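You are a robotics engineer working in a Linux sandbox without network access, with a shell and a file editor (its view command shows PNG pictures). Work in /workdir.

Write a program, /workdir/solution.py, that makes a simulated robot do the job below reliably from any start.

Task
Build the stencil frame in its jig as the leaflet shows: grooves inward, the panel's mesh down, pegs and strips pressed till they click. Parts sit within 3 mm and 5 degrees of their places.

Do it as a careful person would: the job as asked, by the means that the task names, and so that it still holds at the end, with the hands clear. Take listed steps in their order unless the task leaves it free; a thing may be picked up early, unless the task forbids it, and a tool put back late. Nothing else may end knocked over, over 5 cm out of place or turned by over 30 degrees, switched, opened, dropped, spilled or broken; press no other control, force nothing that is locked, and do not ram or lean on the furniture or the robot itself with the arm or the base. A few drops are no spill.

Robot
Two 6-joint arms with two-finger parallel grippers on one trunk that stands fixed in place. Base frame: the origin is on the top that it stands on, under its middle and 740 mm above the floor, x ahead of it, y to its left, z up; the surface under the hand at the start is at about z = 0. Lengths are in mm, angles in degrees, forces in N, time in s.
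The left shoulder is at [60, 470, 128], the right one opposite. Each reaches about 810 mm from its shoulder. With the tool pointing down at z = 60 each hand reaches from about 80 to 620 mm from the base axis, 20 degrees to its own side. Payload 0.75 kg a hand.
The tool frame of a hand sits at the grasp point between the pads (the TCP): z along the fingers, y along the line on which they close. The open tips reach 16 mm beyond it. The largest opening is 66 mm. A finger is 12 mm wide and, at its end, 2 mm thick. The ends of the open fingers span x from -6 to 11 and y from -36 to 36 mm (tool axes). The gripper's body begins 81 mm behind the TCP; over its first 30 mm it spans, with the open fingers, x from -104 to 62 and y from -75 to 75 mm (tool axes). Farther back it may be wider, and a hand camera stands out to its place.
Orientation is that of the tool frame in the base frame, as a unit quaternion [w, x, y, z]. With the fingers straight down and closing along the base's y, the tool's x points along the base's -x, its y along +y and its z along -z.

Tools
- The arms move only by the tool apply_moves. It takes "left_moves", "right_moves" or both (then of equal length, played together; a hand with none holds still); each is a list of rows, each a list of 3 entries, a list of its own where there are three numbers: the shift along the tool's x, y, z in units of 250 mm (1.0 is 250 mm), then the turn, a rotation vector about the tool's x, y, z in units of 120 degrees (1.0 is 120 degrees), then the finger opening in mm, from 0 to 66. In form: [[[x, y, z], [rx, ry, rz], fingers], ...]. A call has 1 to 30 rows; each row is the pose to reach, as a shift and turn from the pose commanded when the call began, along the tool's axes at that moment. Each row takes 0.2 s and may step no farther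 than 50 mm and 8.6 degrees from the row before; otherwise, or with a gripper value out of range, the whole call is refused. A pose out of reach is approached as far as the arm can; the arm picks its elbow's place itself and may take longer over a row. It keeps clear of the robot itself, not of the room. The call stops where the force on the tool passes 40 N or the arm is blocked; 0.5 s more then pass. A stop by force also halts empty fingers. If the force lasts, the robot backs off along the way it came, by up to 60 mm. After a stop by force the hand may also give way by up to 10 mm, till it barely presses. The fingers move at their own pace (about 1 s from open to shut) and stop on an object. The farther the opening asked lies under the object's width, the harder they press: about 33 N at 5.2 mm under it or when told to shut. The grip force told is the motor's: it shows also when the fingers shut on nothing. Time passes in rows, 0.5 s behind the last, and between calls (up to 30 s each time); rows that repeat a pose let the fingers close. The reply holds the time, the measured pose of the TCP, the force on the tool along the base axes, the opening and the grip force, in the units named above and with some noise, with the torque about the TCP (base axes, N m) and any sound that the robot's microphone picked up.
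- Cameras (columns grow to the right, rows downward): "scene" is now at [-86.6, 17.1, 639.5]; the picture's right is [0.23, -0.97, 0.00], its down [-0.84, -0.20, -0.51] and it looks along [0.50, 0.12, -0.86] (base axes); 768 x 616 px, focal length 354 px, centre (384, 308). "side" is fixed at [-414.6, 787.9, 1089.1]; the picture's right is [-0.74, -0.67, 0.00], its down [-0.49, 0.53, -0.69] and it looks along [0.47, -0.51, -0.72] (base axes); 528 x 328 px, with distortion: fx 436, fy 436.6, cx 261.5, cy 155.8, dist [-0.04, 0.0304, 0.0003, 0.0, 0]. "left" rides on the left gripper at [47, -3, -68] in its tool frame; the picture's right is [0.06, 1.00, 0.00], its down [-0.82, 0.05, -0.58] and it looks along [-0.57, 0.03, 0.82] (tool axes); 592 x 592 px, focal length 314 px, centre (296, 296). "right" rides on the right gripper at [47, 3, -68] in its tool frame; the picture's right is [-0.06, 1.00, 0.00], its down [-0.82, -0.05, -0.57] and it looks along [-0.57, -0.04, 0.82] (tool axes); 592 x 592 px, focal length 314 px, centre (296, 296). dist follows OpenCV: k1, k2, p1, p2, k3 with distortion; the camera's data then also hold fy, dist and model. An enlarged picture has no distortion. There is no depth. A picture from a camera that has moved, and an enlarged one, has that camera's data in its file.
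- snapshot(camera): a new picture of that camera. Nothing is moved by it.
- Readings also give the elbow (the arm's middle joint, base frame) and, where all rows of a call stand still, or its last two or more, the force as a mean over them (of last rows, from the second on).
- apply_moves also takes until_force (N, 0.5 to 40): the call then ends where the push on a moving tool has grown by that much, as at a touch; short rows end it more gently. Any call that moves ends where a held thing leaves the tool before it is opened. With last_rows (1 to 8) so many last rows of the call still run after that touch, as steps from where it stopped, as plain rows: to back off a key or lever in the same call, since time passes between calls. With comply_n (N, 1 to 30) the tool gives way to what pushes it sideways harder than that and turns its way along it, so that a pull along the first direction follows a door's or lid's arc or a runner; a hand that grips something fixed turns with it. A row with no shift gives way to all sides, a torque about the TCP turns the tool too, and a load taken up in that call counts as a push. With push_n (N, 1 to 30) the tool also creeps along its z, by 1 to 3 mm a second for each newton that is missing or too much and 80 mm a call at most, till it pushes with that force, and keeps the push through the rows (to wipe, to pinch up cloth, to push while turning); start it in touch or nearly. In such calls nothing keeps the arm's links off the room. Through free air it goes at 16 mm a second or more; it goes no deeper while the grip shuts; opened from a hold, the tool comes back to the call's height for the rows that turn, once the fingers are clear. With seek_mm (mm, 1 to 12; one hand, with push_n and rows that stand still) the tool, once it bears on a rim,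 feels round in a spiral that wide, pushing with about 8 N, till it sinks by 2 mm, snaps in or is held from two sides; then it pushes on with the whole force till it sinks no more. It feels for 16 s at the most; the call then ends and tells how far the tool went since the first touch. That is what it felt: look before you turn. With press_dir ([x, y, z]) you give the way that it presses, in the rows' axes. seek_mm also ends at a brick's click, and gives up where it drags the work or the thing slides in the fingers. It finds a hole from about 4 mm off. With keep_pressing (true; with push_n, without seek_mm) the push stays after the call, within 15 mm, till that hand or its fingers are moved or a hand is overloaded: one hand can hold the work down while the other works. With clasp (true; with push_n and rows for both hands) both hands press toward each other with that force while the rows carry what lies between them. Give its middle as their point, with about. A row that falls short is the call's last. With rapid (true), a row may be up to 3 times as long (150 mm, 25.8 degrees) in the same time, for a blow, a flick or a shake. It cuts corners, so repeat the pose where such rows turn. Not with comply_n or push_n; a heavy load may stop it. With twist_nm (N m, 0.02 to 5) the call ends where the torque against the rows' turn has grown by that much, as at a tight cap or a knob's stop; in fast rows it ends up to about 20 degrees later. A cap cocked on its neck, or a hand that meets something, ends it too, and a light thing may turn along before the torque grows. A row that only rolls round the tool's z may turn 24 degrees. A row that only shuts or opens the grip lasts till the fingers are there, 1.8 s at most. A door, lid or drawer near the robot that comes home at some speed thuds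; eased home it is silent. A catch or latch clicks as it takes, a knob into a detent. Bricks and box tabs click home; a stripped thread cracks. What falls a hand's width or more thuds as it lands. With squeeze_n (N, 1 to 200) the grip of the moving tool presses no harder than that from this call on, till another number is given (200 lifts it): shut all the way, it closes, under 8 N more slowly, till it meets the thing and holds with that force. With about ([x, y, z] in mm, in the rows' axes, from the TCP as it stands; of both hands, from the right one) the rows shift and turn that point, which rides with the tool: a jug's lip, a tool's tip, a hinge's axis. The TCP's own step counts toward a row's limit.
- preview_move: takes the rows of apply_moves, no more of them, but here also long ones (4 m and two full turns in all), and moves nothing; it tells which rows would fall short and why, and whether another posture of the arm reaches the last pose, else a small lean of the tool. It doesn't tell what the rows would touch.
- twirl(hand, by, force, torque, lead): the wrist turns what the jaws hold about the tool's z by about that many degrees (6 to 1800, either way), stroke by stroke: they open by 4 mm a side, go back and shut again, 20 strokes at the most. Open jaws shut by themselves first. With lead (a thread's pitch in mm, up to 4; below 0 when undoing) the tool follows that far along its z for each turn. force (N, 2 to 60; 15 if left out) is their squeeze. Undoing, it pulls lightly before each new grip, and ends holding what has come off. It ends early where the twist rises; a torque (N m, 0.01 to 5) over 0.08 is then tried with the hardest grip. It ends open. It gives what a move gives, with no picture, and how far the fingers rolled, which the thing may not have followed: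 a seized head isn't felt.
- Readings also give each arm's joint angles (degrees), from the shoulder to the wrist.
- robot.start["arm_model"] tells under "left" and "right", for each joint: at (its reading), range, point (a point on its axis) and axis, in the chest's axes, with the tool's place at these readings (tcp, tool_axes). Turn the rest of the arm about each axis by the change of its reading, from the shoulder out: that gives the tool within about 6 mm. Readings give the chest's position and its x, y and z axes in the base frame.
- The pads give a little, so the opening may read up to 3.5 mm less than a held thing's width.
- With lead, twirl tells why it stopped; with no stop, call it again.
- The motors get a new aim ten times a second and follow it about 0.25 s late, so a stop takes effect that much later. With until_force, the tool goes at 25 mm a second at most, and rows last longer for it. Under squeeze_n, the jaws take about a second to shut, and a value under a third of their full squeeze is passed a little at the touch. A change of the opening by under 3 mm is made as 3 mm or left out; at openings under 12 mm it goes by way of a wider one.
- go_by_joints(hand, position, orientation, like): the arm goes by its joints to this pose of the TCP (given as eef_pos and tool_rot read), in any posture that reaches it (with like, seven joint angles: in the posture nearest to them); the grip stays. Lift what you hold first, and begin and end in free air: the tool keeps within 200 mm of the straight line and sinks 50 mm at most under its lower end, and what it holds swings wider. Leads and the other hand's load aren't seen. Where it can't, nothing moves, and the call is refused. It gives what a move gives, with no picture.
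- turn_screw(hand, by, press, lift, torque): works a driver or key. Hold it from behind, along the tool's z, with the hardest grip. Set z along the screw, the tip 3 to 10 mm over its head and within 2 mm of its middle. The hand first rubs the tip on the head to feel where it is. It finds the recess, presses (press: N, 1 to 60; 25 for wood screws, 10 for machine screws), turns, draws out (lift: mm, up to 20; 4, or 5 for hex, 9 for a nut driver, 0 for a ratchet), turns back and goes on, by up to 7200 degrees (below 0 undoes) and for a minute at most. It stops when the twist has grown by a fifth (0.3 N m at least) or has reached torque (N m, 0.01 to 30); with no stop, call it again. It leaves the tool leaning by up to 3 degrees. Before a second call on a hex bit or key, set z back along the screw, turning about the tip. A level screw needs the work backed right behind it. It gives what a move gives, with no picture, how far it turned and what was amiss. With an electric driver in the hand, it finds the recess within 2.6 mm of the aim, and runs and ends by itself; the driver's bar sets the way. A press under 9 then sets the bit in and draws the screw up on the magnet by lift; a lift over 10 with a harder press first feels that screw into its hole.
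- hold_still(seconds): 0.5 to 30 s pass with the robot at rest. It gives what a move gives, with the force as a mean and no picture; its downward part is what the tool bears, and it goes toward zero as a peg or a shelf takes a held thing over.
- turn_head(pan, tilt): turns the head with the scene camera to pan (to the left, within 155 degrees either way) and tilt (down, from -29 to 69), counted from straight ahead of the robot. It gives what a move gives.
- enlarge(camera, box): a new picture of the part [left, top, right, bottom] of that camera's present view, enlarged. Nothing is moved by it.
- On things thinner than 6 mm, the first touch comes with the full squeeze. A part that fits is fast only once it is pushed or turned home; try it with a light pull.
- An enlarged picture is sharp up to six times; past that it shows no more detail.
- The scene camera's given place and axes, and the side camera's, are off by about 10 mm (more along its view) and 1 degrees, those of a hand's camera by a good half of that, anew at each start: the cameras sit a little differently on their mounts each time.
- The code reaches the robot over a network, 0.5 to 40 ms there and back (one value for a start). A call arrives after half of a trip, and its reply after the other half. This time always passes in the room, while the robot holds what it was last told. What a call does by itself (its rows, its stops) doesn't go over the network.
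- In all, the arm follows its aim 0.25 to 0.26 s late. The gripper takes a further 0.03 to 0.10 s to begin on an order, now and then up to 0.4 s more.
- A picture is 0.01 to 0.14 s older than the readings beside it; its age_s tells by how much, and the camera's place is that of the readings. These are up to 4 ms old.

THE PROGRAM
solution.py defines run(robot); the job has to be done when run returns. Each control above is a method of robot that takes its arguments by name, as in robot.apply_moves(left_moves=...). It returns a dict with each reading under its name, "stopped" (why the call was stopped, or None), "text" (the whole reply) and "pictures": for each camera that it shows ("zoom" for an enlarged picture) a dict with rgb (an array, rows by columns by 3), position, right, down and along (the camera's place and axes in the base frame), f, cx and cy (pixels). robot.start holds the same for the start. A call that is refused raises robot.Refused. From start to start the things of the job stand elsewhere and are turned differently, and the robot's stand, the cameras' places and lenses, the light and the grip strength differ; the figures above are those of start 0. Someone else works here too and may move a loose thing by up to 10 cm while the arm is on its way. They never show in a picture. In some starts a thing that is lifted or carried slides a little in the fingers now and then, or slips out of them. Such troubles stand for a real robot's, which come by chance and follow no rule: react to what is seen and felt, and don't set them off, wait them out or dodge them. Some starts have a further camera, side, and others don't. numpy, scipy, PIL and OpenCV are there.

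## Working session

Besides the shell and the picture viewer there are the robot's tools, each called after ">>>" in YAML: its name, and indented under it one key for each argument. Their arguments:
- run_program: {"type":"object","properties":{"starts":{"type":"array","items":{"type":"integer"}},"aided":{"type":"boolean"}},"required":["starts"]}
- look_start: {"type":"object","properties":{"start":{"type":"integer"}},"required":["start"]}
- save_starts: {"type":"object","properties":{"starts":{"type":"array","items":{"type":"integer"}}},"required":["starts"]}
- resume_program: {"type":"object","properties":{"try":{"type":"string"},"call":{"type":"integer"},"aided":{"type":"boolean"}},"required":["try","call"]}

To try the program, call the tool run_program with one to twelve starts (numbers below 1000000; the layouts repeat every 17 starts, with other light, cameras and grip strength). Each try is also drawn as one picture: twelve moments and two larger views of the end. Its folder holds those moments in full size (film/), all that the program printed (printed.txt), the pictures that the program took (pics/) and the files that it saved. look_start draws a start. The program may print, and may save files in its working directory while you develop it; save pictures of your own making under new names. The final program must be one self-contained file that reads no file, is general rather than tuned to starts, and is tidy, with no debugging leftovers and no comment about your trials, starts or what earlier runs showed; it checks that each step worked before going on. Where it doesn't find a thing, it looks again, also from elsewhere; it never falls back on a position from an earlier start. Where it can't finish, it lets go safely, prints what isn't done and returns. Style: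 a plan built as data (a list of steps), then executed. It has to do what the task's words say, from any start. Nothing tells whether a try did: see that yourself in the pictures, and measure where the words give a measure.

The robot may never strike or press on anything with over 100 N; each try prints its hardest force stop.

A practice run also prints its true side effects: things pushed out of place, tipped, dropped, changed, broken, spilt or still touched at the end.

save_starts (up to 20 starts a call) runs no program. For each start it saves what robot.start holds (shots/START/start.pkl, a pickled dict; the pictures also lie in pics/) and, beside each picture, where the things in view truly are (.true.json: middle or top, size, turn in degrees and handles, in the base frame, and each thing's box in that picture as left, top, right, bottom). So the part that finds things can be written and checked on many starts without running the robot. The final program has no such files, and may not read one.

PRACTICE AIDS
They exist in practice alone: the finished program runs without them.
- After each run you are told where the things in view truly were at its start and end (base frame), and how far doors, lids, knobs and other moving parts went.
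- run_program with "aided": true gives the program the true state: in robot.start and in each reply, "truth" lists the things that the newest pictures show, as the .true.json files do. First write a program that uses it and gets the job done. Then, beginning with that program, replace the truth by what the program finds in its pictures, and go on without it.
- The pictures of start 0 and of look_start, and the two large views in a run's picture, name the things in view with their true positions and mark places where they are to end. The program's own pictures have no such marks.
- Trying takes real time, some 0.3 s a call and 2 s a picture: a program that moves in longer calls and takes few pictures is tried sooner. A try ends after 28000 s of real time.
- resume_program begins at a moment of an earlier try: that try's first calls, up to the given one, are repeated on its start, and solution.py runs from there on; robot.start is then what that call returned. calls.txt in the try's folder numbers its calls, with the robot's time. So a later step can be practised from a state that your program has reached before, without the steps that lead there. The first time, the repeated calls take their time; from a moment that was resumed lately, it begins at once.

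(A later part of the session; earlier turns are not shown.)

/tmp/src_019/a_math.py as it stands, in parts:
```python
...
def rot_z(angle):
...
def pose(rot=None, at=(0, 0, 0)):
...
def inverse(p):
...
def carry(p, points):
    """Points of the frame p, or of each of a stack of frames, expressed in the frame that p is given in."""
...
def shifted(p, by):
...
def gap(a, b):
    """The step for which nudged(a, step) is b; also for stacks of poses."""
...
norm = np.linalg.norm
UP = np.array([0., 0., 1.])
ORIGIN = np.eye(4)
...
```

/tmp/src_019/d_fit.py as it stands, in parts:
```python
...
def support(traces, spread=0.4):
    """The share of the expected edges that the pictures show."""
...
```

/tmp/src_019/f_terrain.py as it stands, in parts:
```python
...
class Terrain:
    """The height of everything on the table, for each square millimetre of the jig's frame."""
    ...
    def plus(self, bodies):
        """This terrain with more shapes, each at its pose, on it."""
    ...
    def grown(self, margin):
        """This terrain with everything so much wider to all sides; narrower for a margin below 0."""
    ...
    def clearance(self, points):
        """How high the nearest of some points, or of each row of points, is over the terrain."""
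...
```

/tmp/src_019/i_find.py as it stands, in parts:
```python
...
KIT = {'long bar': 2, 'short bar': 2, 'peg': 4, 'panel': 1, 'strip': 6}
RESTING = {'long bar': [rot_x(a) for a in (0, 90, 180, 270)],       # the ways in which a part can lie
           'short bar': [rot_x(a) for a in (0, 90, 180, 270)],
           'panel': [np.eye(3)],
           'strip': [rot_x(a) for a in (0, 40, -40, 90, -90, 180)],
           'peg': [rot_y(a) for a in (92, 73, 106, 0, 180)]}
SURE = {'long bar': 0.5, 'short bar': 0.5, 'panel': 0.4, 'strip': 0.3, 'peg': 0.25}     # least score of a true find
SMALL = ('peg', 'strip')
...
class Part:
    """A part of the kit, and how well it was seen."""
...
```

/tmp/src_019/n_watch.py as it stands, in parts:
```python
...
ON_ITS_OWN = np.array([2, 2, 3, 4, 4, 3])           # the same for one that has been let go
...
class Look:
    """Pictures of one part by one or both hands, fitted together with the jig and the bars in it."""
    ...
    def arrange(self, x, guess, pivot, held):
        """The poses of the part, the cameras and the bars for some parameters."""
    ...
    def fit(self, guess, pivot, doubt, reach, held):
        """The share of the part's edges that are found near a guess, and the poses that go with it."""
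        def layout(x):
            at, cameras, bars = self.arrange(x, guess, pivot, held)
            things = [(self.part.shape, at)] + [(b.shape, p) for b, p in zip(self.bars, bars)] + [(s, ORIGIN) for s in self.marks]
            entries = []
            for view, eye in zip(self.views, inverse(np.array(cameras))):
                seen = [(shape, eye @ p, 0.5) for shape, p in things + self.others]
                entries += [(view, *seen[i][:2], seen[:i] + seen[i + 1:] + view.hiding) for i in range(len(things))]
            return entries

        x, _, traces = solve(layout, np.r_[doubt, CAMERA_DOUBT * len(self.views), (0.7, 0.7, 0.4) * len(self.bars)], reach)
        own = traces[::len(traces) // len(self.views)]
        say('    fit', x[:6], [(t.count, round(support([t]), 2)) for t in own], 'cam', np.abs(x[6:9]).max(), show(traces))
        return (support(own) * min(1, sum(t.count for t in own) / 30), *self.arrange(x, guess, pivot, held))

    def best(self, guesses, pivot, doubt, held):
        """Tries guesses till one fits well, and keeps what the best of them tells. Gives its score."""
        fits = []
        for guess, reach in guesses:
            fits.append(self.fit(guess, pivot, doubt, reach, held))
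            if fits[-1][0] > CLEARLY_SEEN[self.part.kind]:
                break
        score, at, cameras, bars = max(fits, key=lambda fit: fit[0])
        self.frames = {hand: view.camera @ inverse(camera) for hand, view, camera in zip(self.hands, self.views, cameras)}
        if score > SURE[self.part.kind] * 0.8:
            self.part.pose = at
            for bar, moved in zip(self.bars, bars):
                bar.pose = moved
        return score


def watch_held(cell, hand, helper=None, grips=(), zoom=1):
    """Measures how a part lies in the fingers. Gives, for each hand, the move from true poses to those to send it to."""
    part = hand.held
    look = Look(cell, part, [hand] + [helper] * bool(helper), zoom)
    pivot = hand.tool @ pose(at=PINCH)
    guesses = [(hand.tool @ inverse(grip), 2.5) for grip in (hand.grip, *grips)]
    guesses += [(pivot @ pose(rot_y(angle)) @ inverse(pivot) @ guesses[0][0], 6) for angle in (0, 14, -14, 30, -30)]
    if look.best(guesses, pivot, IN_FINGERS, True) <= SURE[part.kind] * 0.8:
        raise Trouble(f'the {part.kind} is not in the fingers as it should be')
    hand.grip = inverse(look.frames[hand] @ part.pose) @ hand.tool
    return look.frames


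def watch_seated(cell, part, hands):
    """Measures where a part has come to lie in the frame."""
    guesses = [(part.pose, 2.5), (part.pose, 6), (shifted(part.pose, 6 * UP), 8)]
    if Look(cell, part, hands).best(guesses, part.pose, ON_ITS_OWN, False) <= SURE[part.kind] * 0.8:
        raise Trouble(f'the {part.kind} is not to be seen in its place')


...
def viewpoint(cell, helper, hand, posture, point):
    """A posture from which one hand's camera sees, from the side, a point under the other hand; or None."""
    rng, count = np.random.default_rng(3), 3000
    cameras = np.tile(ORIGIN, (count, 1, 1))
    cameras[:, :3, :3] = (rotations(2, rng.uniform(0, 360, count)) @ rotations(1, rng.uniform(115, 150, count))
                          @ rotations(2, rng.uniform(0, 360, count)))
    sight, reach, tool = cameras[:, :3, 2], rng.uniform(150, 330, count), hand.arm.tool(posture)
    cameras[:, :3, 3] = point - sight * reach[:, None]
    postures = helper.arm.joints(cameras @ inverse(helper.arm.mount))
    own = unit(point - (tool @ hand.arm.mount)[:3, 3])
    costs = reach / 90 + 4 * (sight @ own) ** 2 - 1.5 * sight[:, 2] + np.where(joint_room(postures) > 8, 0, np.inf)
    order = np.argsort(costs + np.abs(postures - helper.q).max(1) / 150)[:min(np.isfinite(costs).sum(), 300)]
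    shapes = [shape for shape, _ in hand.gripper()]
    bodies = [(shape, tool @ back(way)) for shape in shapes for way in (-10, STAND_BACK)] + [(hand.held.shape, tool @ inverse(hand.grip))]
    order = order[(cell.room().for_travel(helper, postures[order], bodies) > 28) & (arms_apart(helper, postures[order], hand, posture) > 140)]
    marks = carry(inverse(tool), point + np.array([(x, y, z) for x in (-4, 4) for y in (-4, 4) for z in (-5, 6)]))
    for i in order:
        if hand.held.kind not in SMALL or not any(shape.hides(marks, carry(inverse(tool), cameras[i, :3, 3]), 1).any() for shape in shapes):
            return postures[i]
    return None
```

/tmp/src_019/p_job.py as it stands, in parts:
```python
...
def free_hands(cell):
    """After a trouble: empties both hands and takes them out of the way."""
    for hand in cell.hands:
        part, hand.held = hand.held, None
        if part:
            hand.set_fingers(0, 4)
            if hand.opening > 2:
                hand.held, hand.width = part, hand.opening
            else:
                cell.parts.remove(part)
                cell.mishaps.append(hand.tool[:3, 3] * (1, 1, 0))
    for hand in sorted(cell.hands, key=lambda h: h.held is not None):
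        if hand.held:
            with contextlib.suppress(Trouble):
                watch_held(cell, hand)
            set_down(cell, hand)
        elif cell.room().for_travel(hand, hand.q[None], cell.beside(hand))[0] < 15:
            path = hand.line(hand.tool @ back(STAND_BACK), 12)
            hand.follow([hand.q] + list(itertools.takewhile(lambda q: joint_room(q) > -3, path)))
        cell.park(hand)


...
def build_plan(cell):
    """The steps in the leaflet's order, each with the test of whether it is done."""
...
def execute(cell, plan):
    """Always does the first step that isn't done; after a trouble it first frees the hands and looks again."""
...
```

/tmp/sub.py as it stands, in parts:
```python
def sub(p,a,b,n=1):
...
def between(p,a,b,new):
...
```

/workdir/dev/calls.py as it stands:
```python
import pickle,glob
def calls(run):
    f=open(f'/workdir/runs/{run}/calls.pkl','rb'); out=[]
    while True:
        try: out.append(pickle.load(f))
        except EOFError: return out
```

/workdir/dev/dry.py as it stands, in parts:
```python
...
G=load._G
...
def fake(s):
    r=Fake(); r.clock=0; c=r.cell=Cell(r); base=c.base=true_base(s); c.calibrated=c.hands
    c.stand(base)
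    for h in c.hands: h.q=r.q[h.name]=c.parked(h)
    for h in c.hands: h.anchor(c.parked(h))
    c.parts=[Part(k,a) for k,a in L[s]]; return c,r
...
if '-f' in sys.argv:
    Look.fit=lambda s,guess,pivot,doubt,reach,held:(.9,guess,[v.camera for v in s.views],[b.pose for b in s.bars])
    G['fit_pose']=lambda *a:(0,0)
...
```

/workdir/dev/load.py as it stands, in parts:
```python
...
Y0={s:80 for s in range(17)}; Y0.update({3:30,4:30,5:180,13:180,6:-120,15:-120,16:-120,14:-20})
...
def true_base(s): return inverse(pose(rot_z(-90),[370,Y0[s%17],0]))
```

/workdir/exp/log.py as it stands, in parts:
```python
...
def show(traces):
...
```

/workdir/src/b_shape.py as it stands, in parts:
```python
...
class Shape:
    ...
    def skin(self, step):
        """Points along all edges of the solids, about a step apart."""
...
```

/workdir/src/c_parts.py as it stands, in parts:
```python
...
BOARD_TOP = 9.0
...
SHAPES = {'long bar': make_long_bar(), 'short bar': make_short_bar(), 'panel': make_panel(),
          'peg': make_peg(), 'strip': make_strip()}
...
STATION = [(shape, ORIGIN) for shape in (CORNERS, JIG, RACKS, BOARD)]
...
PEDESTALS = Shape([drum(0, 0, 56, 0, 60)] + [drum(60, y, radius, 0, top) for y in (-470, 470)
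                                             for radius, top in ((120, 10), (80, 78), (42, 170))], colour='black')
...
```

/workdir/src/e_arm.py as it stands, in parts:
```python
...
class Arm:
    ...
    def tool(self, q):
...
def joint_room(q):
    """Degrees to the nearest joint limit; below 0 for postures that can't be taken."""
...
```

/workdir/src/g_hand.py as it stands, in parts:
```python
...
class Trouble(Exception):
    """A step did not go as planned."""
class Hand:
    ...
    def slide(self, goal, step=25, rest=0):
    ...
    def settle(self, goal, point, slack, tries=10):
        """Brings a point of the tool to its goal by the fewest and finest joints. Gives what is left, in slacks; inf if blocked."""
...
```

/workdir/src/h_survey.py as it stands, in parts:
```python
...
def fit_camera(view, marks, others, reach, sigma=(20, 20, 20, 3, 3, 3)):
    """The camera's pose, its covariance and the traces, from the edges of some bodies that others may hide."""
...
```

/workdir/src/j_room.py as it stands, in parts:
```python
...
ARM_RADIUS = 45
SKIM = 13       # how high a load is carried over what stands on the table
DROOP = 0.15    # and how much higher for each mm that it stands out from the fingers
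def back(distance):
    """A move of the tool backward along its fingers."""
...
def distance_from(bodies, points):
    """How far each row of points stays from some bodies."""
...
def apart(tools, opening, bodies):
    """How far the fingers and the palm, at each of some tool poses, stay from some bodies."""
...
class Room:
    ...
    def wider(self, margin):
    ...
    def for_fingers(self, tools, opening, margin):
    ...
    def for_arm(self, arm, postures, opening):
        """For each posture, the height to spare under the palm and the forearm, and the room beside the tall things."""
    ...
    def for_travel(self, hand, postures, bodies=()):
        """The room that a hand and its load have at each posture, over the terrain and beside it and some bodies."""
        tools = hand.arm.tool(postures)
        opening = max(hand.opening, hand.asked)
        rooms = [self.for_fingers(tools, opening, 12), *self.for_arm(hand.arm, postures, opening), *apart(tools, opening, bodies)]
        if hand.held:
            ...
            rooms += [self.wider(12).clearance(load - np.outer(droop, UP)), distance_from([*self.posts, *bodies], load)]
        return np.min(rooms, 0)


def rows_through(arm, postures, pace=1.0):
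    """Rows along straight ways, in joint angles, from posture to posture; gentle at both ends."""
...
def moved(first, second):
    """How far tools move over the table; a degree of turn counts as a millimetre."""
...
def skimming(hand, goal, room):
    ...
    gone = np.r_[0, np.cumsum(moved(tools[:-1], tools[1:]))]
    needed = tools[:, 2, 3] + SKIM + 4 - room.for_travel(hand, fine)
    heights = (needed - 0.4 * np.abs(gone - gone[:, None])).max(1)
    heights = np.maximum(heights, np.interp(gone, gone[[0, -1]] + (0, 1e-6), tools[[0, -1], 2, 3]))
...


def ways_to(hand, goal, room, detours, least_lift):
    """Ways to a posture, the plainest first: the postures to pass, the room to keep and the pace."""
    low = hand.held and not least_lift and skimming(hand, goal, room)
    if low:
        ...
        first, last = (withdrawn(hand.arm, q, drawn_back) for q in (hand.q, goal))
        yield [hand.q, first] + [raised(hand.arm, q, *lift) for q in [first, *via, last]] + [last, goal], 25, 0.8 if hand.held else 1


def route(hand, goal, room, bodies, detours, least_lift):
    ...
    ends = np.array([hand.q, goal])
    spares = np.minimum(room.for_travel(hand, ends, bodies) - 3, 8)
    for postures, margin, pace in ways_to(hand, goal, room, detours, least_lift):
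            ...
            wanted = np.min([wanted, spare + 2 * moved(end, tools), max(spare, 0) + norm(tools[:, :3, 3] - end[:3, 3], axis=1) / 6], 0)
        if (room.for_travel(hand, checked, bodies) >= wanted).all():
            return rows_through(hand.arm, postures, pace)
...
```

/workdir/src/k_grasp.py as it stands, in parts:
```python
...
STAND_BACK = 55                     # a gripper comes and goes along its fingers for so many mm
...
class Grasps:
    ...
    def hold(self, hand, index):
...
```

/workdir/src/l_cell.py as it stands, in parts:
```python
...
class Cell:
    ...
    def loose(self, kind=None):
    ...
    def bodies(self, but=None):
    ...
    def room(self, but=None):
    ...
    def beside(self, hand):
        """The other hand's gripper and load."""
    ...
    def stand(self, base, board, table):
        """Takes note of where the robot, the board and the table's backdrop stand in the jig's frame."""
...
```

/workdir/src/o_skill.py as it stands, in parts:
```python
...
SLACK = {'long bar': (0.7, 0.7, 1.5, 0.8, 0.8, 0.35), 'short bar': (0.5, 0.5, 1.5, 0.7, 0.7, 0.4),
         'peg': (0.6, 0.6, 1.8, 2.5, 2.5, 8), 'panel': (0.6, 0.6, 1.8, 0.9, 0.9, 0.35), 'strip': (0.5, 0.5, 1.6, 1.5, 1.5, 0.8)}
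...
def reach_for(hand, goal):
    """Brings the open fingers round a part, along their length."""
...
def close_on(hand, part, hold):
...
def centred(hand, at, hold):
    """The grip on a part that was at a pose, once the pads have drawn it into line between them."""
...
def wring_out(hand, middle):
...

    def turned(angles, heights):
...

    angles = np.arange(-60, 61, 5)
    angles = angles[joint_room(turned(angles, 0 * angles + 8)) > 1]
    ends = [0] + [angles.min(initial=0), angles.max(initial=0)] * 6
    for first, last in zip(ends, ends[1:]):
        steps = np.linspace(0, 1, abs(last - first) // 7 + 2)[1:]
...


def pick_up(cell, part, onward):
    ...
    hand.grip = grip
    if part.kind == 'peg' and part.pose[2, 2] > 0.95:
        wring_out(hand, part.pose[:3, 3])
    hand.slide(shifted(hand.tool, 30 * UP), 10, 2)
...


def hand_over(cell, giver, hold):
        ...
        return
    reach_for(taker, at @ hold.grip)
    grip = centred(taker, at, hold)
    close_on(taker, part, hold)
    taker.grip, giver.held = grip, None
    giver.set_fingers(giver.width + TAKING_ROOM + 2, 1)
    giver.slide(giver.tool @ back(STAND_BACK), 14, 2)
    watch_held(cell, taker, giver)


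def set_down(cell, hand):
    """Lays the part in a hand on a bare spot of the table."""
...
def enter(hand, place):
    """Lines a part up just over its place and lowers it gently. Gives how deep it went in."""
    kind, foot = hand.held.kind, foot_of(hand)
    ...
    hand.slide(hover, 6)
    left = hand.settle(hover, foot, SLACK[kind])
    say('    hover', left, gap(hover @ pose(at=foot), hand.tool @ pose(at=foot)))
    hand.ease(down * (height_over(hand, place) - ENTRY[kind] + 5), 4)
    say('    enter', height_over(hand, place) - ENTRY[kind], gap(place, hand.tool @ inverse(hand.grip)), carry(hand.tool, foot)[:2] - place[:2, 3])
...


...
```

```bash
cd /workdir && head -c 1500 /tmp/m25.txt; echo; tail -n 12 /tmp/m25.txt | cut -c1-220; cat dev/sub.py dev/load.py dev/replay.py; sed -n '/^def support/,/^def /p' src/d_fit.py
```

```text
calibrate the left arm: the left camera cannot make out the jig
93 long bar 2 286 0.6 []
101 long bar 2 323 0.5 []
108 long bar 2 375 0.57 []
125 long bar 2 240 0.82 [(115, 0.93)]
131 long bar 2 240 0.84 [(115, 0.92)]
137 long bar 2 304 0.83 [(115, 0.92)]
145 long bar 2 384 0.77 [(115, 0.93)]
165 short bar 2 566 0.58 [(220, 0.51), (192, 0.73)]
175 short bar 2 591 0.59 [(227, 0.54), (196, 0.71)]
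188 short bar 2 586 0.61 [(220, 0.54), (200, 0.77)]
199 short bar 2 688 0.58 [(279, 0.58), (214, 0.68)]
215 short bar 2 336 0.7 [(0, 0.0), (207, 0.86), (6, 0.97)]
229 short bar 2 419 0.65 [(134, 0.59), (222, 0.73), (0, 0.0)]
235 short bar 2 406 0.71 [(111, 0.63), (240, 0.79), (0, 0.0)]
253 short bar 2 505 0.71 [(96, 0.6), (292, 0.77), (0, 0.0)]
261 short bar 1 45 0.82 [(0, 0.0), (14, 0.86), (0, 0.0)]
267 short bar 2 441 0.66 [(131, 0.59), (238, 0.74), (0, 0.0)]
278 short bar 2 441 0.69 [(108, 0.7), (262, 0.75), (0, 0.0)]
289 short bar 2 485 0.71 [(106, 0.66), (283, 0.75), (0, 0.0)]
305 peg 2 933 0.63 [(220, 0.42), (261, 0.69), (220, 0.77), (44, 0.67)]
323 peg 2 784 0.81 [(301, 0.82), (0, 0.0), (0, 0.0), (428, 0.78)]
374 peg 2 1133 0.75 [(220, 0.65), (157, 0.92), (413, 0.83), (172, 0.58)]
seat peg 3: something is in the way of the fingers
seat peg 3: the fingers missed a peg
466 peg 2 1037 0.78 [(0, 0.0), (435, 0.87), (67, 0.72), (296, 0.77)]
506 peg 2 883 0.65 [(174, 0.6), (229, 0.8), (213, 0.61), (106, 0.67)]
516 peg 2 626 0.84 [(84, 0.91), (54, 0.77), (273, 0.88), (2, 0.78)]
525 peg 
689 strip 2 879 0.81 [(117, 0.8), (123, 0.85), (93, 0.8), (272, 0.92)]
698 strip 2 818 0.76 [(113, 0.79), (116, 0.77), (82, 0.72), (237, 0.87)]
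728 strip 2 304 0.9 [(192, 0.9), (0, 0.0), (82, 0.88), (0, 0.0)]
737 strip 2 221 0.92 [(121, 0.96), (0, 0.0), (76, 0.85), (0, 0.0)]
763 strip 2 68 0.42 [(0, 0.0), (6, 0.77), (0, 0.0), (0, 0.0)]
763 strip 2 66 0.41 [(0, 0.0), (6, 0.78), (0, 0.0), (0, 0.0)]
782 strip 2 243 0.87 [(82, 0.9), (0, 0.0), (0, 0.0), (138, 0.87)]
790 strip 2 198 0.93 [(48, 1.01), (0, 0.0), (0, 0.0), (139, 0.89)]
851 strip 2 381 0.09 [(47, 0.07), (61, 0.18), (0, 0.0), (196, 0.09)]
864 strip 2 372 0.1 [(41, 0.05), (62, 0.21), (0, 0.0), (185, 0.09)]
877 strip 2 365 0.08 [(37, 0.05), (62, 0.2), (0, 0.0), (182, 0.06)]
889 strip 2 346 0.1 [(39, 0.05), (59, 0.19), (0, 0.0), (172, 0.09)]
def sub(p,a,b,n=1):
    p='/workdir/'+p; s=open(p).read(); assert a in s,(p,a); open(p,'w').write(s.replace(a,b) if n==0 else s.replace(a,b,n))
def between(p,a,b,new):
    p='/workdir/'+p; s=open(p).read(); i=s.index(a); j=s.index(b,i) if b else len(s); open(p,'w').write(s[:i]+new+s[j:])
import glob,pickle,sys,time,json,os
_G=globals()
for _f in sorted(glob.glob('/workdir/src/*.py')): exec(compile(open(_f).read(),_f,'exec'),_G)
from sheet import sheet,pics
np.set_printoptions(precision=2,suppress=True,linewidth=170)
def draw(traces,k=1,gamma=.7,spread=.3):
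    v=traces[0].view; im=(255*(v.rgb/255.)**gamma).astype(np.uint8)
    im=cv2.resize(im,None,fx=k,fy=k,interpolation=cv2.INTER_CUBIC)
    for t in traces:
        if not t.count or t.view is not v: continue
        s=t.match(np.zeros(t.count),spread)[2]
        for p,q in zip(t.pixel,s): cv2.circle(im,tuple((((p+.5)*k-.5)*16).round().astype(int).tolist()),20,(0,255,0) if q>.3 else (255,0,0),-1,cv2.LINE_AA,4)
    return im
def loadpic(f):
    d=json.load(open(f[:-4]+'.json')); d['rgb']=cv2.imread(f)[...,::-1].copy(); return d
def scene_tiles(s):
    return [loadpic(f) for f in sorted(glob.glob(f'/workdir/runs/0{"09" if s<12 else "10"}_start{s}/pics/*_zoom.png'))]
def truth(s):
    T={}
    for f in glob.glob(f'/workdir/shots/{s}/pics/*.true.json'):
        for t in json.load(open(f))['things']: T[t['name'],tuple(t['centre'])]=t
    return list(T.values())
Y0={s:80 for s in range(17)}; Y0.update({3:30,4:30,5:180,13:180,6:-120,15:-120,16:-120,14:-20})
KIND={'long frame bar':'long bar','short frame bar':'short bar','stencil panel':'panel','corner peg':'peg','locking strip':'strip'}
def true_base(s): return inverse(pose(rot_z(-90),[370,Y0[s%17],0]))
"""replay(run, n): runs the try's solution.py on the recorded replies till call n (or the end); gives its globals and frames."""
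import sys,glob,os,json,pickle,cv2,numpy as np; sys.path.insert(0,'/workdir/dev')
from calls import calls
class Halt(BaseException): pass
def replay(run,n=10**9,verbose=False,patch=None):
    C=calls(run); files=[f for f in sorted(glob.glob(f'/workdir/runs/{run}/pics/*.png'),key=lambda f:int(os.path.basename(f).split('_')[0])) if int(os.path.basename(f).split('_')[0])>0]
    src=open(f'/workdir/runs/{run}/solution.py').read().replace('run = _wrap(run)','')
    G={'__name__':'sol'}; exec(compile(src,f'/workdir/runs/{run}/solution.py','exec'),G)
    G['say']=(lambda *a:print(*[round(float(x),2) if isinstance(x,(float,np.floating)) else x for x in a])) if verbose else lambda *a:None
    G['show']=lambda *a:''; G['keep']=lambda *a:''
    if patch: patch(G)
    class R:
        Refused=RuntimeError; start=C[0][2]; i=0; n=0; k=0; clock=0
        def __getattr__(s,name):
            def call(**kw):
                if s.n>=n or s.i+1>=len(C): raise Halt
                s.i+=1; nm,kw0,rep=C[s.i]
                if nm!=name: print('DIVERGED at',s.i,nm,name); raise Halt
                if isinstance(rep,str): raise RuntimeError(rep)
                s.n+=1
                for cam,p in rep['pictures'].items():
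                    while not files[s.k].endswith(f'_{cam}.png'): s.k+=1
                    p['rgb']=cv2.imread(files[s.k])[...,::-1].copy(); p['file']=files[s.k]; s.k+=1
                return rep
            return call
    F={}
    try: G['run'](R())
    except BaseException as e:
        if not isinstance(e,Halt): print('raised',repr(e))
        tb=e.__traceback__
        while tb: F[tb.tb_frame.f_code.co_name]=tb.tb_frame.f_locals; tb=tb.tb_next
    return G,F
def support(traces, spread=0.4):
    """The share of the expected edges that the pictures show."""
    found = [t.match(np.zeros(t.count), spread)[2] for t in traces if t.count]
    return float(np.concatenate(found).mean()) if found else 0.0
```

```bash
cd /workdir && cat src/f_terrain.py && cat dev/t_survey.py dev/t_cal.py
```

```text
# ---------------------------------------------------------------- what stands on the table

class Terrain:
    """The height of everything on the table, for each square millimetre of the jig's frame."""

    CORNER, CELLS = np.array([-900, -560]), np.array([1800, 980])

    def __init__(self, height=None):
        self.height = np.zeros(self.CELLS, np.float32) if height is None else height

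    def _column(self, solid, at):
        """The cells under a solid, and its top over each; NaN beside it."""
        corners = carry(at, solid.corners)[:, :2] - self.CORNER
        low = np.clip(np.floor(corners.min(0)), 0, self.CELLS).astype(int)
        high = np.clip(np.ceil(corners.max(0)), 0, self.CELLS).astype(int)
        x, y = np.ogrid[low[0]:high[0], low[1]:high[1]]
        x, y = x + self.CORNER[0] + 0.5, y + self.CORNER[1] + 0.5
        top, bottom = np.inf, -np.inf
        for a, b, c, d in solid.planes @ inverse(at):
            level = -(a * x + b * y + d) / math.copysign(max(abs(c), 1e-6), c)
            top, bottom = (np.minimum(top, level), bottom) if math.copysign(1, c) > 0 else (top, np.maximum(bottom, level))
        return self.height[low[0]:high[0], low[1]:high[1]], np.where(top >= bottom, top, np.nan)

    def plus(self, bodies):
        """This terrain with more shapes, each at its pose, on it."""
        out = Terrain(self.height.copy())
        for shape, at in bodies:
            for solid in shape.solids:
                cells, top = out._column(solid, at)
                np.fmax(cells, top, out=cells, casting='unsafe')
            for hollow in shape.hollows if at[2, 2] > 0.9 else ():
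                cells, top = out._column(hollow, at)
                cells[~np.isnan(top)] = carry(at, hollow.corners)[:, 2].min()
        return out

    def grown(self, margin):
        """This terrain with everything so much wider to all sides; narrower for a margin below 0."""
        size = 2 * abs(margin) + 1
        form = cv2.getStructuringElement(cv2.MORPH_ELLIPSE if size < 10 else cv2.MORPH_RECT, (size, size))
        return Terrain((cv2.dilate if margin > 0 else cv2.erode)(self.height, form))

    def clearance(self, points):
        """How high the nearest of some points, or of each row of points, is over the terrain."""
        x = np.clip(points[..., 0] - self.CORNER[0], 0, self.CELLS[0] - 1).astype(np.intp)
        y = np.clip(points[..., 1] - self.CORNER[1], 0, self.CELLS[1] - 1).astype(np.intp)
        return (points[..., 2] - self.height[x, y]).min(-1)

    def dropped(self, shape, at, way, reach):
        """The pose nearest to a given one, along a way, at which a shape comes to lie on the terrain."""
        steps = np.arange(-reach, reach, 0.5 if reach < 20 else 1.0)
        touching = self.clearance(carry(at, shape.skin(5)) + steps[:, None, None] * way) < 0
        landings = steps[1:][touching[1:] & ~touching[:-1]]
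        return shifted(at, way * min(landings, key=abs, default=0))

    def tipped(self, shape, at):
        """A pose, tilted as the shape would be if it were laid on the terrain there."""
        for _ in range(2):
            points = carry(at, shape.skin(5))
            arms = np.c_[np.ones(len(points)), (points - at[:3, 3])[:, :2]]
            _, a, b = linprog((1, 0, 0), -arms, self.clearance(points[:, None]), bounds=[(None, None), (-0.25, 0.25), (-0.25, 0.25)]).x
            at = nudged(at, np.degrees([0, 0, 0, b, -a, 0]))
        return at

    def under(self, view, pixels, height):
        """The points that some pixels show, if their middle is so high over the terrain."""
        levels = np.arange(90.0, -1, -1)
        over = self.clearance(view.on_level(pixels.mean(0), levels[:, None])[:, None])
        return view.on_level(pixels, levels[np.argmax(over <= height)])
import sys; sys.path.insert(0,'/workdir/dev')
from load import *
ST=pickle.load(open('/workdir/dev/station.pkl','rb'))
kinds=sys.argv[1].split(',') if sys.argv[1]!='all' else ['long bar','short bar','panel','strip','peg']
ims=[];lab=[];err={}
G0=Terrain().plus([(s,ORIGIN) for s in STATION]).grown(-3)
for s in map(int,sys.argv[2:]) if sys.argv[2:] else range(17):
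    p=stitched(scene_tiles(s)); base,cam=ST[s]; v=View(p,cam); cam=fit_camera(v,[],1.5)[0]; v=View(p,cam,tint=colour_cast([v])); B=true_base(s)
    scenery=[(x,ORIGIN) for x in (CORNERS,RACKS,JIG,BACKDROP)]+[(PEDESTALS,base)]
    known=[]; T=[]
    for ks in (['long bar','short bar','panel'],['strip'],['peg']):
        t0=time.time(); known+=search(v,[k for k in ks if k in kinds],known,Terrain().plus([(x,ORIGIN) for x in STATION]+[p.body for p in known if p.kind not in SMALL]).grown(-3),scenery); T.append(round(time.time()-t0,1))
    for k in kinds:
        f=[p for p in known if p.kind==k]; used=[]
        for t in truth(s):
            if KIND.get(t['name'])!=k: continue
            c=carry(B,t['centre']); m=min(f,key=lambda p:norm(p.pose[:3,3]-c),default=None)
            d=m.pose[:3,3]-c if m else np.ones(3)*99; tilt=angle_between(m.pose[:3,2],UP) if m else 0
            bad=norm(d)>6 or abs(tilt-t['tilt'])>12
            if norm(d)<30: used.append(m)
            if not bad: err.setdefault(k,[]).append(np.r_[d,tilt-t['tilt'],m.score])
            else:
                print('  ',s,k,c.round(),t['tilt'],'err',d.round(1),round(tilt),m and round(m.score,2))
                q=v.pixels(c).astype(int); r=int(SHAPES[k].radius*v.scale*1.3)+20
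                tr=fit_pose(m.shape,m.pose,[v],[],.3,sigma=[.01]*6)[1] if m else None
                im=draw(tr) if tr else v.rgb
                ims.append(np.pad(im,((r,r),(r,r),(0,0)))[max(q[1],0):max(q[1],0)+2*r,q[0]:q[0]+2*r]); lab.append(f'{s} {k} {t["tilt"]}')
        for m in f:
            if m not in used: print('  ',s,k,'FALSE',m.pose[:3,3].round(),round(m.score,2))
    print(s,T,end='; ')
print()
for k,e in err.items(): e=np.array(e); print(k,len(e),'mean',e.mean(0),'sd',e.std(0),'min score',np.sort(e[:,4])[:3])
if ims: sheet(ims[:24],cols=6,w=260,labels=lab)
import sys; sys.path.insert(0,'/workdir/dev')
import load; from load import *
from calls import calls
G=load._G; G['say']=lambda *a:print(*a,end=' ')
L=pickle.load(open('/workdir/dev/layouts.pkl','rb'))
for run,name,k0 in (('018_start3','right',0),('018_start3','right',9),('018_start3','right',18),('018_start13','left',0),('018_start0','left',0),('018_start6','right',0)):
    s=int(run.split('start')[1]); fs=sorted(glob.glob(f'/workdir/runs/{run}/pics/*_{name}.png'),key=lambda f:int(os.path.basename(f).split('_')[0]))[1:][k0:k0+9]
    class R:
        start=calls(run)[0][2]
        def snapshot(s,camera): return {'pictures':{camera:loadpic(fs.pop(0))}}
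    c=Cell(R()); c.stand(shifted(true_base(s),(5,-7,0))); c.parts=[Part(k,a) for k,a in L[s]]; c.travel=c.park=lambda *a:0
    t=time.time(); h=c.hands[name=='right']
    try: c.calibrate(h)
    except Trouble as e: print(e)
    print(run,round(time.time()-t),h.arm.errors[:9].round(1))
```

```bash
cd /workdir && cat > /tmp/ed.py <<'EOF'
import sys; sys.path.insert(0,'/workdir/dev')
from sub import *
p='src/n_watch.py'
sub(p,'''        """The share of the part's edges that are found near a guess, and the poses that go with it."""''',
 '''        """The share of the part's edges that are found near a guess, whether the jig is amiss, and the poses."""''')
sub(p,'''        say('    fit', x[:6], [(t.count, round(support([t]), 2)) for t in own], 'cam', np.abs(x[6:9]).max(), show(traces))
        return (support(own) * min(1, sum(t.count for t in own) / 30), *self.arrange(x, guess, pivot, held))''',
'''        rest = [t for t in traces if t not in own]
        say('    fit', x[:6], [(t.count, round(support([t]), 2)) for t in own], 'cam', np.abs(x[6:9]).max(), 'rest', sum(t.count for t in rest), support(rest), show(traces))
        amiss = sum(t.count for t in rest) > 100 and support(rest) < 0.25
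        return (support(own) * min(1, sum(t.count for t in own) / 30), amiss, *self.arrange(x, guess, pivot, held))''')
sub(p,"score, at, cameras, bars = max(fits","score, self.jig_amiss, at, cameras, bars = max(fits")
sub(p,'''            for bar, moved in zip(self.bars, bars):
                bar.pose = moved
        return score
''','''            for bar, found in zip(self.bars, () if self.jig_amiss else bars):
                bar.pose = found
        return score

    def check_jig(self):
        if self.jig_amiss:
            raise Trouble('the jig is not where it was')
''')
sub(p,'''    hand.grip = inverse(look.frames[hand] @ part.pose) @ hand.tool
''','''    hand.grip = inverse(look.frames[hand] @ part.pose) @ hand.tool
    look.check_jig()
''')
sub(p,'''    if Look(cell, part, hands).best(guesses, part.pose, ON_ITS_OWN, False) <= SURE[part.kind] * 0.8:
        raise Trouble(f'the {part.kind} is not to be seen in its place')
''','''    look = Look(cell, part, hands)
    if look.best(guesses, part.pose, ON_ITS_OWN, False) <= SURE[part.kind] * 0.8:
        raise Trouble(f'the {part.kind} is not to be seen in its place')
    look.check_jig()
''')
p='src/o_skill.py'
sub(p,'''    angles = np.arange(-60, 61, 5)
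    angles = angles[joint_room(turned(angles, 0 * angles + 8)) > 1]
    ends = [0] + [angles.min(initial=0), angles.max(initial=0)] * 6
''','''    def limit(angles):
        postures = turned(angles, 0 * angles + 8)
        fine = (joint_room(postures) > 1) & (np.abs(np.diff(np.vstack([hand.q, postures]), axis=0)).max(1) < 25)
        return np.r_[0, angles][np.cumprod(fine).sum()]

    ends = [0] + [limit(np.arange(5, 61, 5) * way) for way in (-1, 1)] * 6
''')
sub(p,'''    if part.kind == 'peg' and part.pose[2, 2] > 0.95:
''','''    if part.kind == 'peg' and part.pose[2, 2] > 0.95 and cell.room(part).wider(7).clearance(carry(part.pose, [(0, 0, -15)])) < -3:
''')
sub(p,'''    reach_for(taker, at @ hold.grip)
    grip = centred(taker, at, hold)
    close_on(taker, part, hold)
''','''    try:
        reach_for(taker, at @ hold.grip)
        grip = centred(taker, at, hold)
        close_on(taker, part, hold)
    except Trouble as trouble:
        print(f'passing a {part.kind}: {trouble}')
        taker.slide(taker.tool @ back(STAND_BACK), 14, 2)
        watch_held(cell, giver, taker)
        return
''')
sub(p,'''    left = hand.settle(hover, foot, SLACK[kind])
    say('    hover', left, gap(hover @ pose(at=foot), hand.tool @ pose(at=foot)))
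''','''    left = hand.settle(hover, foot, SLACK[kind]) if hand.sure else math.inf
    say('    hover', left, gap(hover @ pose(at=foot), hand.tool @ pose(at=foot)))
    if not np.isfinite(left):
        hand.sure = False
        return -math.inf
''')
sub(p,'''    """Lines a part up just over its place and lowers it gently. Gives how deep it went in."""''',
'''    """Lines a part up just over its place and lowers it gently. Gives how deep it went in; -inf if it was blocked."""''')
p='src/p_job.py'
sub(p,'''        part, hand.held = hand.held, None
        if part:''','''        part, hand.held, hand.learnt = hand.held, None, np.zeros((2, 6))
        if part:''')
p='dev/dry.py'
sub(p,"c.stand(base)","c.stand(base,ORIGIN,ORIGIN)")
sub(p,"(.9,guess,[v","(.9,False,guess,[v")
p='dev/t_cal.py'
sub(p,"c.stand(shifted(true_base(s),(5,-7,0)))","c.stand(shifted(true_base(s),(5,-7,0)),ORIGIN,ORIGIN)")
p='dev/t_survey.py'
sub(p,"G0=Terrain().plus([(s,ORIGIN) for s in STATION]).grown(-3)\n","")
sub(p,"fit_camera(v,[],1.5)","fit_camera(v,STATION,[],1.5)")
sub(p,"[(x,ORIGIN) for x in STATION]","STATION")
EOF
python3 /tmp/ed.py && export OMP_NUM_THREADS=1 && (timeout 550 python3 dev/dry.py -f 0 3 5 6 > /tmp/d1.txt 2>&1 & timeout 550 python3 dev/dry.py -f 2 4 8 9 > /tmp/d2.txt 2>&1; wait; cat /tmp/d1.txt /tmp/d2.txt | cut -c1-250)
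```

```text
[] 0 calls 405 rows 3546 pics 116 cpu 45
[] 3 calls 367 rows 3022 pics 110 cpu 41
[] 5 calls 356 rows 2844 pics 99 cpu 29
[] 6 calls 374 rows 3058 pics 108 cpu 43
seat panel 1: the left arm found no clear way
TROUBLE seat panel 1 the left arm found no clear way 213 [('fit_part', 271), ('bring', 252), ('seat', 176), ('travel', 84)]
[] 2 calls 407 rows 3496 pics 119 cpu 54
[] 4 calls 385 rows 3228 pics 114 cpu 40
[] 8 calls 402 rows 3426 pics 120 cpu 35
[] 9 calls 375 rows 3231 pics 112 cpu 38
```

```bash
cd /workdir && cat > /tmp/dbg.py <<'EOF'
import sys; sys.argv=['x','-f']; sys.path.insert(0,'/workdir/dev')
from dry import *
import dry
_route=G['route']
def route(hand,goal,room,bodies,detours,least):
    r=_route(hand,goal,room,bodies,detours,least)
    if r is None:
        ends=np.array([hand.q,goal]); print('NOWAY',hand.name,hand.held and hand.held.kind,ends.round(),room.for_travel(hand,ends,bodies),hand.arm.tool(ends)[:,:3,3].round(),hand.arm.tool(ends)[:,:3,2])
        spares=np.minimum(room.for_travel(hand,ends,bodies)-3,8)
        for postures,margin,pace in ways_to(hand,goal,room,detours,least):
            checked=rows_through(hand.arm,postures,.4); tools,wanted=hand.arm.tool(checked),np.full(len(checked),margin)
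            for end,spare in zip(hand.arm.tool(ends),spares):
                wanted=np.min([wanted,spare+2*moved(end,tools),max(spare,0)+norm(tools[:,:3,3]-end[:3,3],axis=1)/6],0)
            have=room.for_travel(hand,checked,bodies); i=np.argmin(have-wanted)
            o=max(hand.opening,hand.asked)
            print(len(postures),i,len(checked),round(have[i],1),round(wanted[i],1),tools[i,:3,3].round(),room.for_fingers(tools[i:i+1],o,12),room.for_arm(hand.arm,checked[i:i+1],o).T, hand.held and distance_from(room.posts,carry(tools[i:i+1],carry(inverse(hand.grip),hand.held.shape.skin(10)))))
        raise SystemExit
    return r
G['route']=route
c,r=fake(2); plan=build_plan(c); execute(c,plan)
EOF
OMP_NUM_THREADS=1 python3 /tmp/dbg.py | cut -c1-200 | head -60
```

```text
NOWAY left panel [[-16.   3. 119.  -0.  58.  74.]
 [-58.  24.  83.   0.  73.  32.]] [ 8.71 -2.83] [[-297.    6.   66.]
 [   3.  -64.   91.]] [[ 0.  0. -1.]
 [-0. -0. -1.]]
32 24 26 -8.3 -5.6 [  3. -64.  95.] [35.88] [[109.91 157.49]] [130.39]
6 7 22 -17.5 25.0 [-180.   15.   79.] [54.38] [[117.37 153.99]] [54.24]
6 9 27 17.3 25.0 [-187.   15.  115.] [89.9] [[152.89 171.78]] [71.62]
6 29 31 -8.3 -5.1 [  4. -64.  95.] [35.93] [[109.95 157.4 ]] [130.3]
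6 27 29 -9.7 0.2 [  1. -66.  94.] [34.51] [[108.53 158.47]] [131.12]
6 35 37 -8.3 -4.5 [  4. -64.  95.] [35.94] [[109.96 157.25]] [130.15]
6 34 36 -9.2 -0.5 [  1. -66.  94.] [34.99] [[109.01 158.47]] [131.2]
6 45 47 -7.9 -3.3 [  4. -64.  95.] [35.72] [[109.74 156.9 ]] [129.77]
6 44 46 -8.5 -3.2 [  2. -65.  95.] [35.73] [[109.75 158.11]] [130.96]
6 30 32 -8.3 -5.0 [  4. -64.  95.] [35.96] [[109.99 157.38]] [130.29]
6 35 37 -8.3 -5.0 [  4. -64.  95.] [35.9] [[109.92 157.36]] [130.26]
6 39 41 -8.3 -5.0 [  4. -64.  95.] [35.95] [[109.97 157.37]] [130.28]
6 37 39 -8.3 -5.0 [  4. -64.  95.] [35.92] [[109.94 157.37]] [130.27]
6 46 48 -8.3 -5.0 [  4. -64.  95.] [35.91] [[109.94 157.36]] [130.27]
6 44 46 -8.3 -5.0 [  4. -64.  95.] [35.97] [[109.99 157.38]] [130.29]
6 53 55 -8.3 -5.0 [  4. -64.  95.] [35.96] [[109.99 157.38]] [130.29]
6 54 56 -8.3 -5.0 [  4. -64.  95.] [35.94] [[109.96 157.37]] [130.28]
7 34 36 -8.8 -0.8 [  1. -64.  94.] [35.4] [[109.42 158.04]] [129.05]
7 38 40 -8.3 -5.5 [  3. -64.  95.] [35.94] [[109.97 157.5 ]] [130.4]
7 42 44 -8.2 -5.1 [  4. -64.  95.] [35.98] [[110.   157.41]] [130.32]
7 41 43 -9.7 0.3 [  1. -66.  94.] [34.55] [[108.57 158.51]] [131.17]
7 48 50 -8.3 -4.5 [  4. -64.  95.] [35.93] [[109.95 157.24]] [130.15]
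7 50 52 -9.3 -0.6 [  1. -66.  94.] [34.97] [[108.99 158.45]] [131.18]
7 61 63 -7.9 -3.3 [  4. -64.  95.] [35.75] [[109.77 156.9 ]] [129.78]
7 64 66 -8.5 -3.2 [  2. -65.  95.] [35.73] [[109.76 158.11]] [130.96]
7 39 41 -8.3 -5.0 [  4. -64.  95.] [35.97] [[109.99 157.38]] [130.29]
7 44 46 -8.3 -5.0 [  4. -64.  95.] [35.91] [[109.93 157.36]] [130.27]
7 48 50 -8.3 -5.0 [  4. -64.  95.] [35.95] [[109.97 157.37]] [130.28]
7 48 50 -8.3 -5.0 [  4. -64.  95.] [35.97] [[109.99 157.38]] [130.29]
7 57 59 -8.3 -5.0 [  4. -64.  95.] [35.93] [[109.95 157.37]] [130.27]
7 58 60 -8.3 -5.0 [  4. -64.  95.] [35.96] [[109.98 157.38]] [130.29]
7 68 70 -8.3 -5.0 [  4. -64.  95.] [35.95] [[109.97 157.37]] [130.28]
7 74 76 -8.3 -5.0 [  4. -64.  95.] [35.94] [[109.96 157.37]] [130.28]
7 76 78 -10.6 0.7 [  1. -62.  93.] [33.67] [[107.69 157.18]] [126.25]
7 80 82 -8.2 -5.5 [  3. -64.  95.] [35.99] [[110.02 157.51]] [130.42]
7 85 87 -8.3 -5.1 [  4. -64.  95.] [35.95] [[109.97 157.4 ]] [130.31]
7 84 86 -9.7 0.3 [  1. -66.  94.] [34.56] [[108.58 158.52]] [131.18]
7 92 94 -8.3 -4.5 [  4. -64.  95.] [35.92] [[109.94 157.24]] [130.14]
7 95 97 -9.2 -0.6 [  1. -66.  94.] [34.97] [[109.   158.46]] [131.18]
7 102 104 -7.9 -3.2 [  4. -64.  95.] [35.78] [[109.8  156.91]] [129.79]
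7 106 108 -8.5 -3.2 [  2. -65.  95.] [35.75] [[109.77 158.11]] [130.97]
7 86 88 -8.3 -5.0 [  4. -64.  95.] [35.94] [[109.96 157.37]] [130.28]
7 90 92 -8.3 -5.0 [  4. -64.  95.] [35.96] [[109.98 157.38]] [130.29]
7 94 96 -8.3 -5.0 [  4. -64.  95.] [35.97] [[110.   157.38]] [130.29]
7 94 96 -8.3 -5.0 [  4. -64.  95.] [35.97] [[110.   157.38]] [130.29]
7 102 104 -8.3 -5.0 [  4. -64.  95.] [35.95] [[109.97 157.37]] [130.28]
7 105 107 -8.3 -5.0 [  4. -64.  95.] [35.95] [[109.97 157.37]] [130.28]
7 111 113 -8.3 -5.0 [  4. -64.  95.] [35.97] [[109.99 157.38]] [130.29]
7 116 118 -8.3 -5.0 [  4. -64.  95.] [35.95] [[109.97 157.37]] [130.28]
```

```bash
cd /workdir && cat > /tmp/ed.py <<'EOF'
import sys; sys.path.insert(0,'/workdir/dev')
from sub import *
p='src/j_room.py'
between(p,'''        """The room that a hand and its load have at each posture''','''        return np.min(rooms, 0)''',
'''        """The same for a whole hand and its load, and beside some more bodies."""
        tools = hand.arm.tool(postures)
        opening = max(hand.opening, hand.asked)
        rooms = [self.for_arm(hand.arm, postures, opening), (self.for_fingers(tools, opening, 12), apart(tools, opening, bodies).min(0))]
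        if hand.held:
            skin = carry(inverse(hand.grip), hand.held.shape.skin(10))
            load = carry(tools, skin)
            droop = DROOP * np.maximum(norm(skin, axis=1) - 30, 0)
            rooms.append((self.wider(12).clearance(load - np.outer(droop, UP)), distance_from([*self.posts, *bodies], load)))
''')
sub(p,"room.for_travel(hand, fine)\n","room.for_travel(hand, fine)[0]\n")
between(p,'''    spares = np.minimum(room.for_travel(hand, ends''','''        if (room.for_travel(hand, checked''',
'''    spares = np.minimum(room.for_travel(hand, ends, bodies) - 3, 8).T[..., None]
    for postures, height, pace in ways_to(hand, goal, room, detours, least_lift):
        checked = rows_through(hand.arm, postures, 0.4)
        tools, wanted = hand.arm.tool(checked), np.outer((height, MARGIN), np.ones(len(checked)))
        for end, spare in zip(hand.arm.tool(ends), spares):
            aside, away = moved(end, tools), norm(tools[:, :3, 3] - end[:3, 3], axis=1)
            wanted = np.min([wanted, spare + 2 * aside, np.maximum(spare, 0) + away / 6], 0)
            wanted[0, (aside < 5) & (tools[:, 2, 3] > end[2, 3] - 1)] = -np.inf
''')
sub(p,"[last, goal], 25, 0.8","[last, goal], MARGIN, 0.8")
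sub(p,"the postures to pass, the room to keep and the pace","the postures to pass, the height to keep and the pace")
sub(p,"SKIM = 13 ","MARGIN = 25     # the room that a hand keeps on its ways\nSKIM = 13 ")
sub('src/n_watch.py',"for_travel(helper, postures[order], bodies) > 28","for_travel(helper, postures[order], bodies).min(0) > 28")
sub('src/p_job.py',"cell.beside(hand))[0] < 15","cell.beside(hand)).min() < 15")
EOF
python3 /tmp/ed.py; grep -n "for_travel" src/*.py | cut -c1-150
cat > dev/rdry.py <<'EOF'
"""Dry runs on random layouts: rdry.py SEEDS... ; parts in all resting attitudes, anywhere on the table."""
import sys; sys.argv.append('-f'); sys.path.insert(0,'/workdir/dev')
from dry import *
import dry
def scatter(c,rng):
    parts=[]; c.parts=parts
    for kind,n in KIT.items():
        for _ in range(n):
            for tries in range(1000):
                rot=rot_z(rng.uniform(0,360))@RESTING[kind][rng.integers(len(RESTING[kind]))]
                if kind=='panel' and rot[2,2]<.9: continue
                side={'long bar':1,'panel':1}.get(kind,-1)*(1 if rng.random()<.85 else -1)
                b=np.array([rng.uniform(130,560),side*rng.uniform(60,520)+c.y0*.7,0])
                at=pose(rot,carry(c.base,b)); room=c.room(); sk=carry(at,SHAPES[kind].skin(5)); under=room.terrain.clearance(sk)
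                if room.wider(4).clearance(sk)<under-1 or sk[:,2].min()-under>BOARD_TOP+1: continue
                at=shifted(at,-under*UP); sk=carry(at,SHAPES[kind].skin(5))
                h=[room.terrain.height[int(x+900),int(y+560)] for x,y,z in sk[::7]]
                if np.ptp(h)>1 and kind in SMALL: continue
                if np.mean(np.array(h)>max(h)-1)<.7: continue
                if distance_from(room.posts,sk[None])[0]<12 or distance_from([(PEDESTALS,c.base)],sk[None])[0]<5: continue
                if min(norm(b[:2]-(60,y)) for y in (470,-470))<190: continue
                parts.append(Part(kind,at)); break
for seed in [int(a) for a in sys.argv[1:] if a[0]!='-']:
    rng=np.random.default_rng(seed); s=int(rng.integers(17)); c,r=fake(s); c.y0=Y0[s]; scatter(c,rng); t0=time.time()
    plan=build_plan(c); execute(c,plan); und=[p.name for p in plan if not p.done()]
    print(und[:1],'seed',seed,'calls',r.n,'rows',r.rows,'cpu',round(time.time()-t0),flush=True)
    if und: print([(p.kind,carry(inverse(c.base),p.pose[:3,3]).round().tolist(),p.pose[2,:3].round(1).tolist()) for p in c.loose() if p.kind in und[0]])
EOF
export OMP_NUM_THREADS=1; (timeout 550 python3 dev/rdry.py 1 2 3 4 5 6 > /tmp/d1.txt 2>&1 & timeout 550 python3 dev/rdry.py 7 8 9 10 11 12 > /tmp/d2.txt 2>&1; wait; cat /tmp/d1.txt /tmp/d2.txt | grep -v '^seat' | cut -c1-250 | uniq -c -w 50)
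```

```text
src/j_room.py:62:    def for_travel(self, hand, postures, bodies=()):
src/j_room.py:114:    needed = tools[:, 2, 3] + SKIM + 4 - room.for_travel(hand, fine)[0]
src/j_room.py:135:    spares = np.minimum(room.for_travel(hand, ends, bodies) - 3, 8).T[..., None]
src/j_room.py:143:        if (room.for_travel(hand, checked, bodies) >= wanted).all():
src/n_watch.py:139:    order = order[(cell.room().for_travel(helper, postures[order], bodies).min(0) > 28) & (arms_apart(helper, postures[order], hand
src/p_job.py:23:        elif cell.room().for_travel(hand, hand.q[None], cell.beside(hand)).min() < 15:
      9 TROUBLE seat panel 1 a panel is nowhere to be seen 283 [('fit_part', 262), ('look_around', 223)]
      1 ['seat panel 1'] seed 1 calls 625 rows 6687 cpu 48
      1 []
      1 [] seed 2 calls 433 rows 3743 cpu 16
      1 [] seed 3 calls 444 rows 3899 cpu 17
      1 TROUBLE seat peg 3 a peg is no longer where it was 175 [('fit_part', 266), ('pick_up', 69), ('watch_lying', 121)]
      1 TROUBLE seat peg 4 a peg is nowhere to be seen 248 [('fit_part', 262), ('look_around', 223)]
      1 TROUBLE seat peg 4 a peg is nowhere to be seen 279 [('fit_part', 262), ('look_around', 223)]
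      1 TROUBLE seat peg 4 a peg is nowhere to be seen 310 [('fit_part', 262), ('look_around', 223)]
      1 TROUBLE seat peg 4 a peg is nowhere to be seen 340 [('fit_part', 262), ('look_around', 223)]
      1 TROUBLE seat peg 4 a peg is nowhere to be seen 373 [('fit_part', 262), ('look_around', 223)]
      1 TROUBLE seat peg 4 a peg is nowhere to be seen 404 [('fit_part', 262), ('look_around', 223)]
      1 TROUBLE seat peg 4 a peg is nowhere to be seen 435 [('fit_part', 262), ('look_around', 223)]
      1 TROUBLE seat peg 4 a peg is nowhere to be seen 465 [('fit_part', 262), ('look_around', 223)]
      1 TROUBLE seat peg 4 a peg is nowhere to be seen 496 [('fit_part', 262), ('look_around', 223)]
      1 ['seat peg 4'] seed 4 calls 496 rows 5320 cpu 46
      1 []
      9 TROUBLE seat panel 1 a panel is nowhere to be seen 289 [('fit_part', 262), ('look_around', 223)]
      1 ['seat panel 1'] seed 5 calls 631 rows 6750 cpu 47
      1 []
      1 press strip 5 till it clicks: the right arm found no clear way
      1 TROUBLE press strip 5 till it clicks the right arm found no clear way 409 [('press_part', 302), ('park', 88), ('travel', 84)]
      1 [] seed 6 calls 445 rows 3891 cpu 16
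      1 TROUBLE seat strip 6 the left arm found no clear way 383 [('fit_part', 271), ('bring', 252), ('seat', 175), ('park', 88), ('travel', 84)]
      1 [] seed 7 calls 420 rows 3554 cpu 16
      9 TROUBLE seat panel 1 a panel is nowhere to be seen 289 [('fit_part', 262), ('look_around', 223)]
      1 ['seat panel 1'] seed 8 calls 631 rows 6754 cpu 46
      1 []
      1 TROUBLE seat peg 4 a peg is no longer where it was 188 [('fit_part', 266), ('pick_up', 69), ('watch_lying', 121)]
      1 TROUBLE seat peg 4 a peg is nowhere to be seen 219 [('fit_part', 262), ('look_around', 223)]
      1 TROUBLE seat peg 4 a peg is nowhere to be seen 249 [('fit_part', 262), ('look_around', 223)]
      1 TROUBLE seat peg 4 a peg is nowhere to be seen 279 [('fit_part', 262), ('look_around', 223)]
      1 TROUBLE seat peg 4 a peg is nowhere to be seen 309 [('fit_part', 262), ('look_around', 223)]
      1 TROUBLE seat peg 4 a peg is nowhere to be seen 340 [('fit_part', 262), ('look_around', 223)]
      1 TROUBLE seat peg 4 a peg is nowhere to be seen 370 [('fit_part', 262), ('look_around', 223)]
      1 TROUBLE seat peg 4 a peg is nowhere to be seen 400 [('fit_part', 262), ('look_around', 223)]
      1 TROUBLE seat peg 4 a peg is nowhere to be seen 430 [('fit_part', 262), ('look_around', 223)]
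      1 ['seat peg 4'] seed 9 calls 430 rows 4884 cpu 39
      1 []
      1 TROUBLE seat peg 4 a peg cannot be brought to its place 197 [('fit_part', 271), ('bring', 254)]
      1 [] seed 10 calls 457 rows 3945 cpu 21
      9 TROUBLE seat panel 1 a panel is nowhere to be seen 266 [('fit_part', 262), ('look_around', 223)]
      1 ['seat panel 1'] seed 11 calls 608 rows 6469 cpu 46
      1 []
      1 press strip 5 till it clicks: the right arm found no clear way
      1 TROUBLE press strip 5 till it clicks the right arm found no clear way 389 [('press_part', 302), ('park', 88), ('travel', 84)]
      1 [] seed 12 calls 423 rows 3701 cpu 16
```

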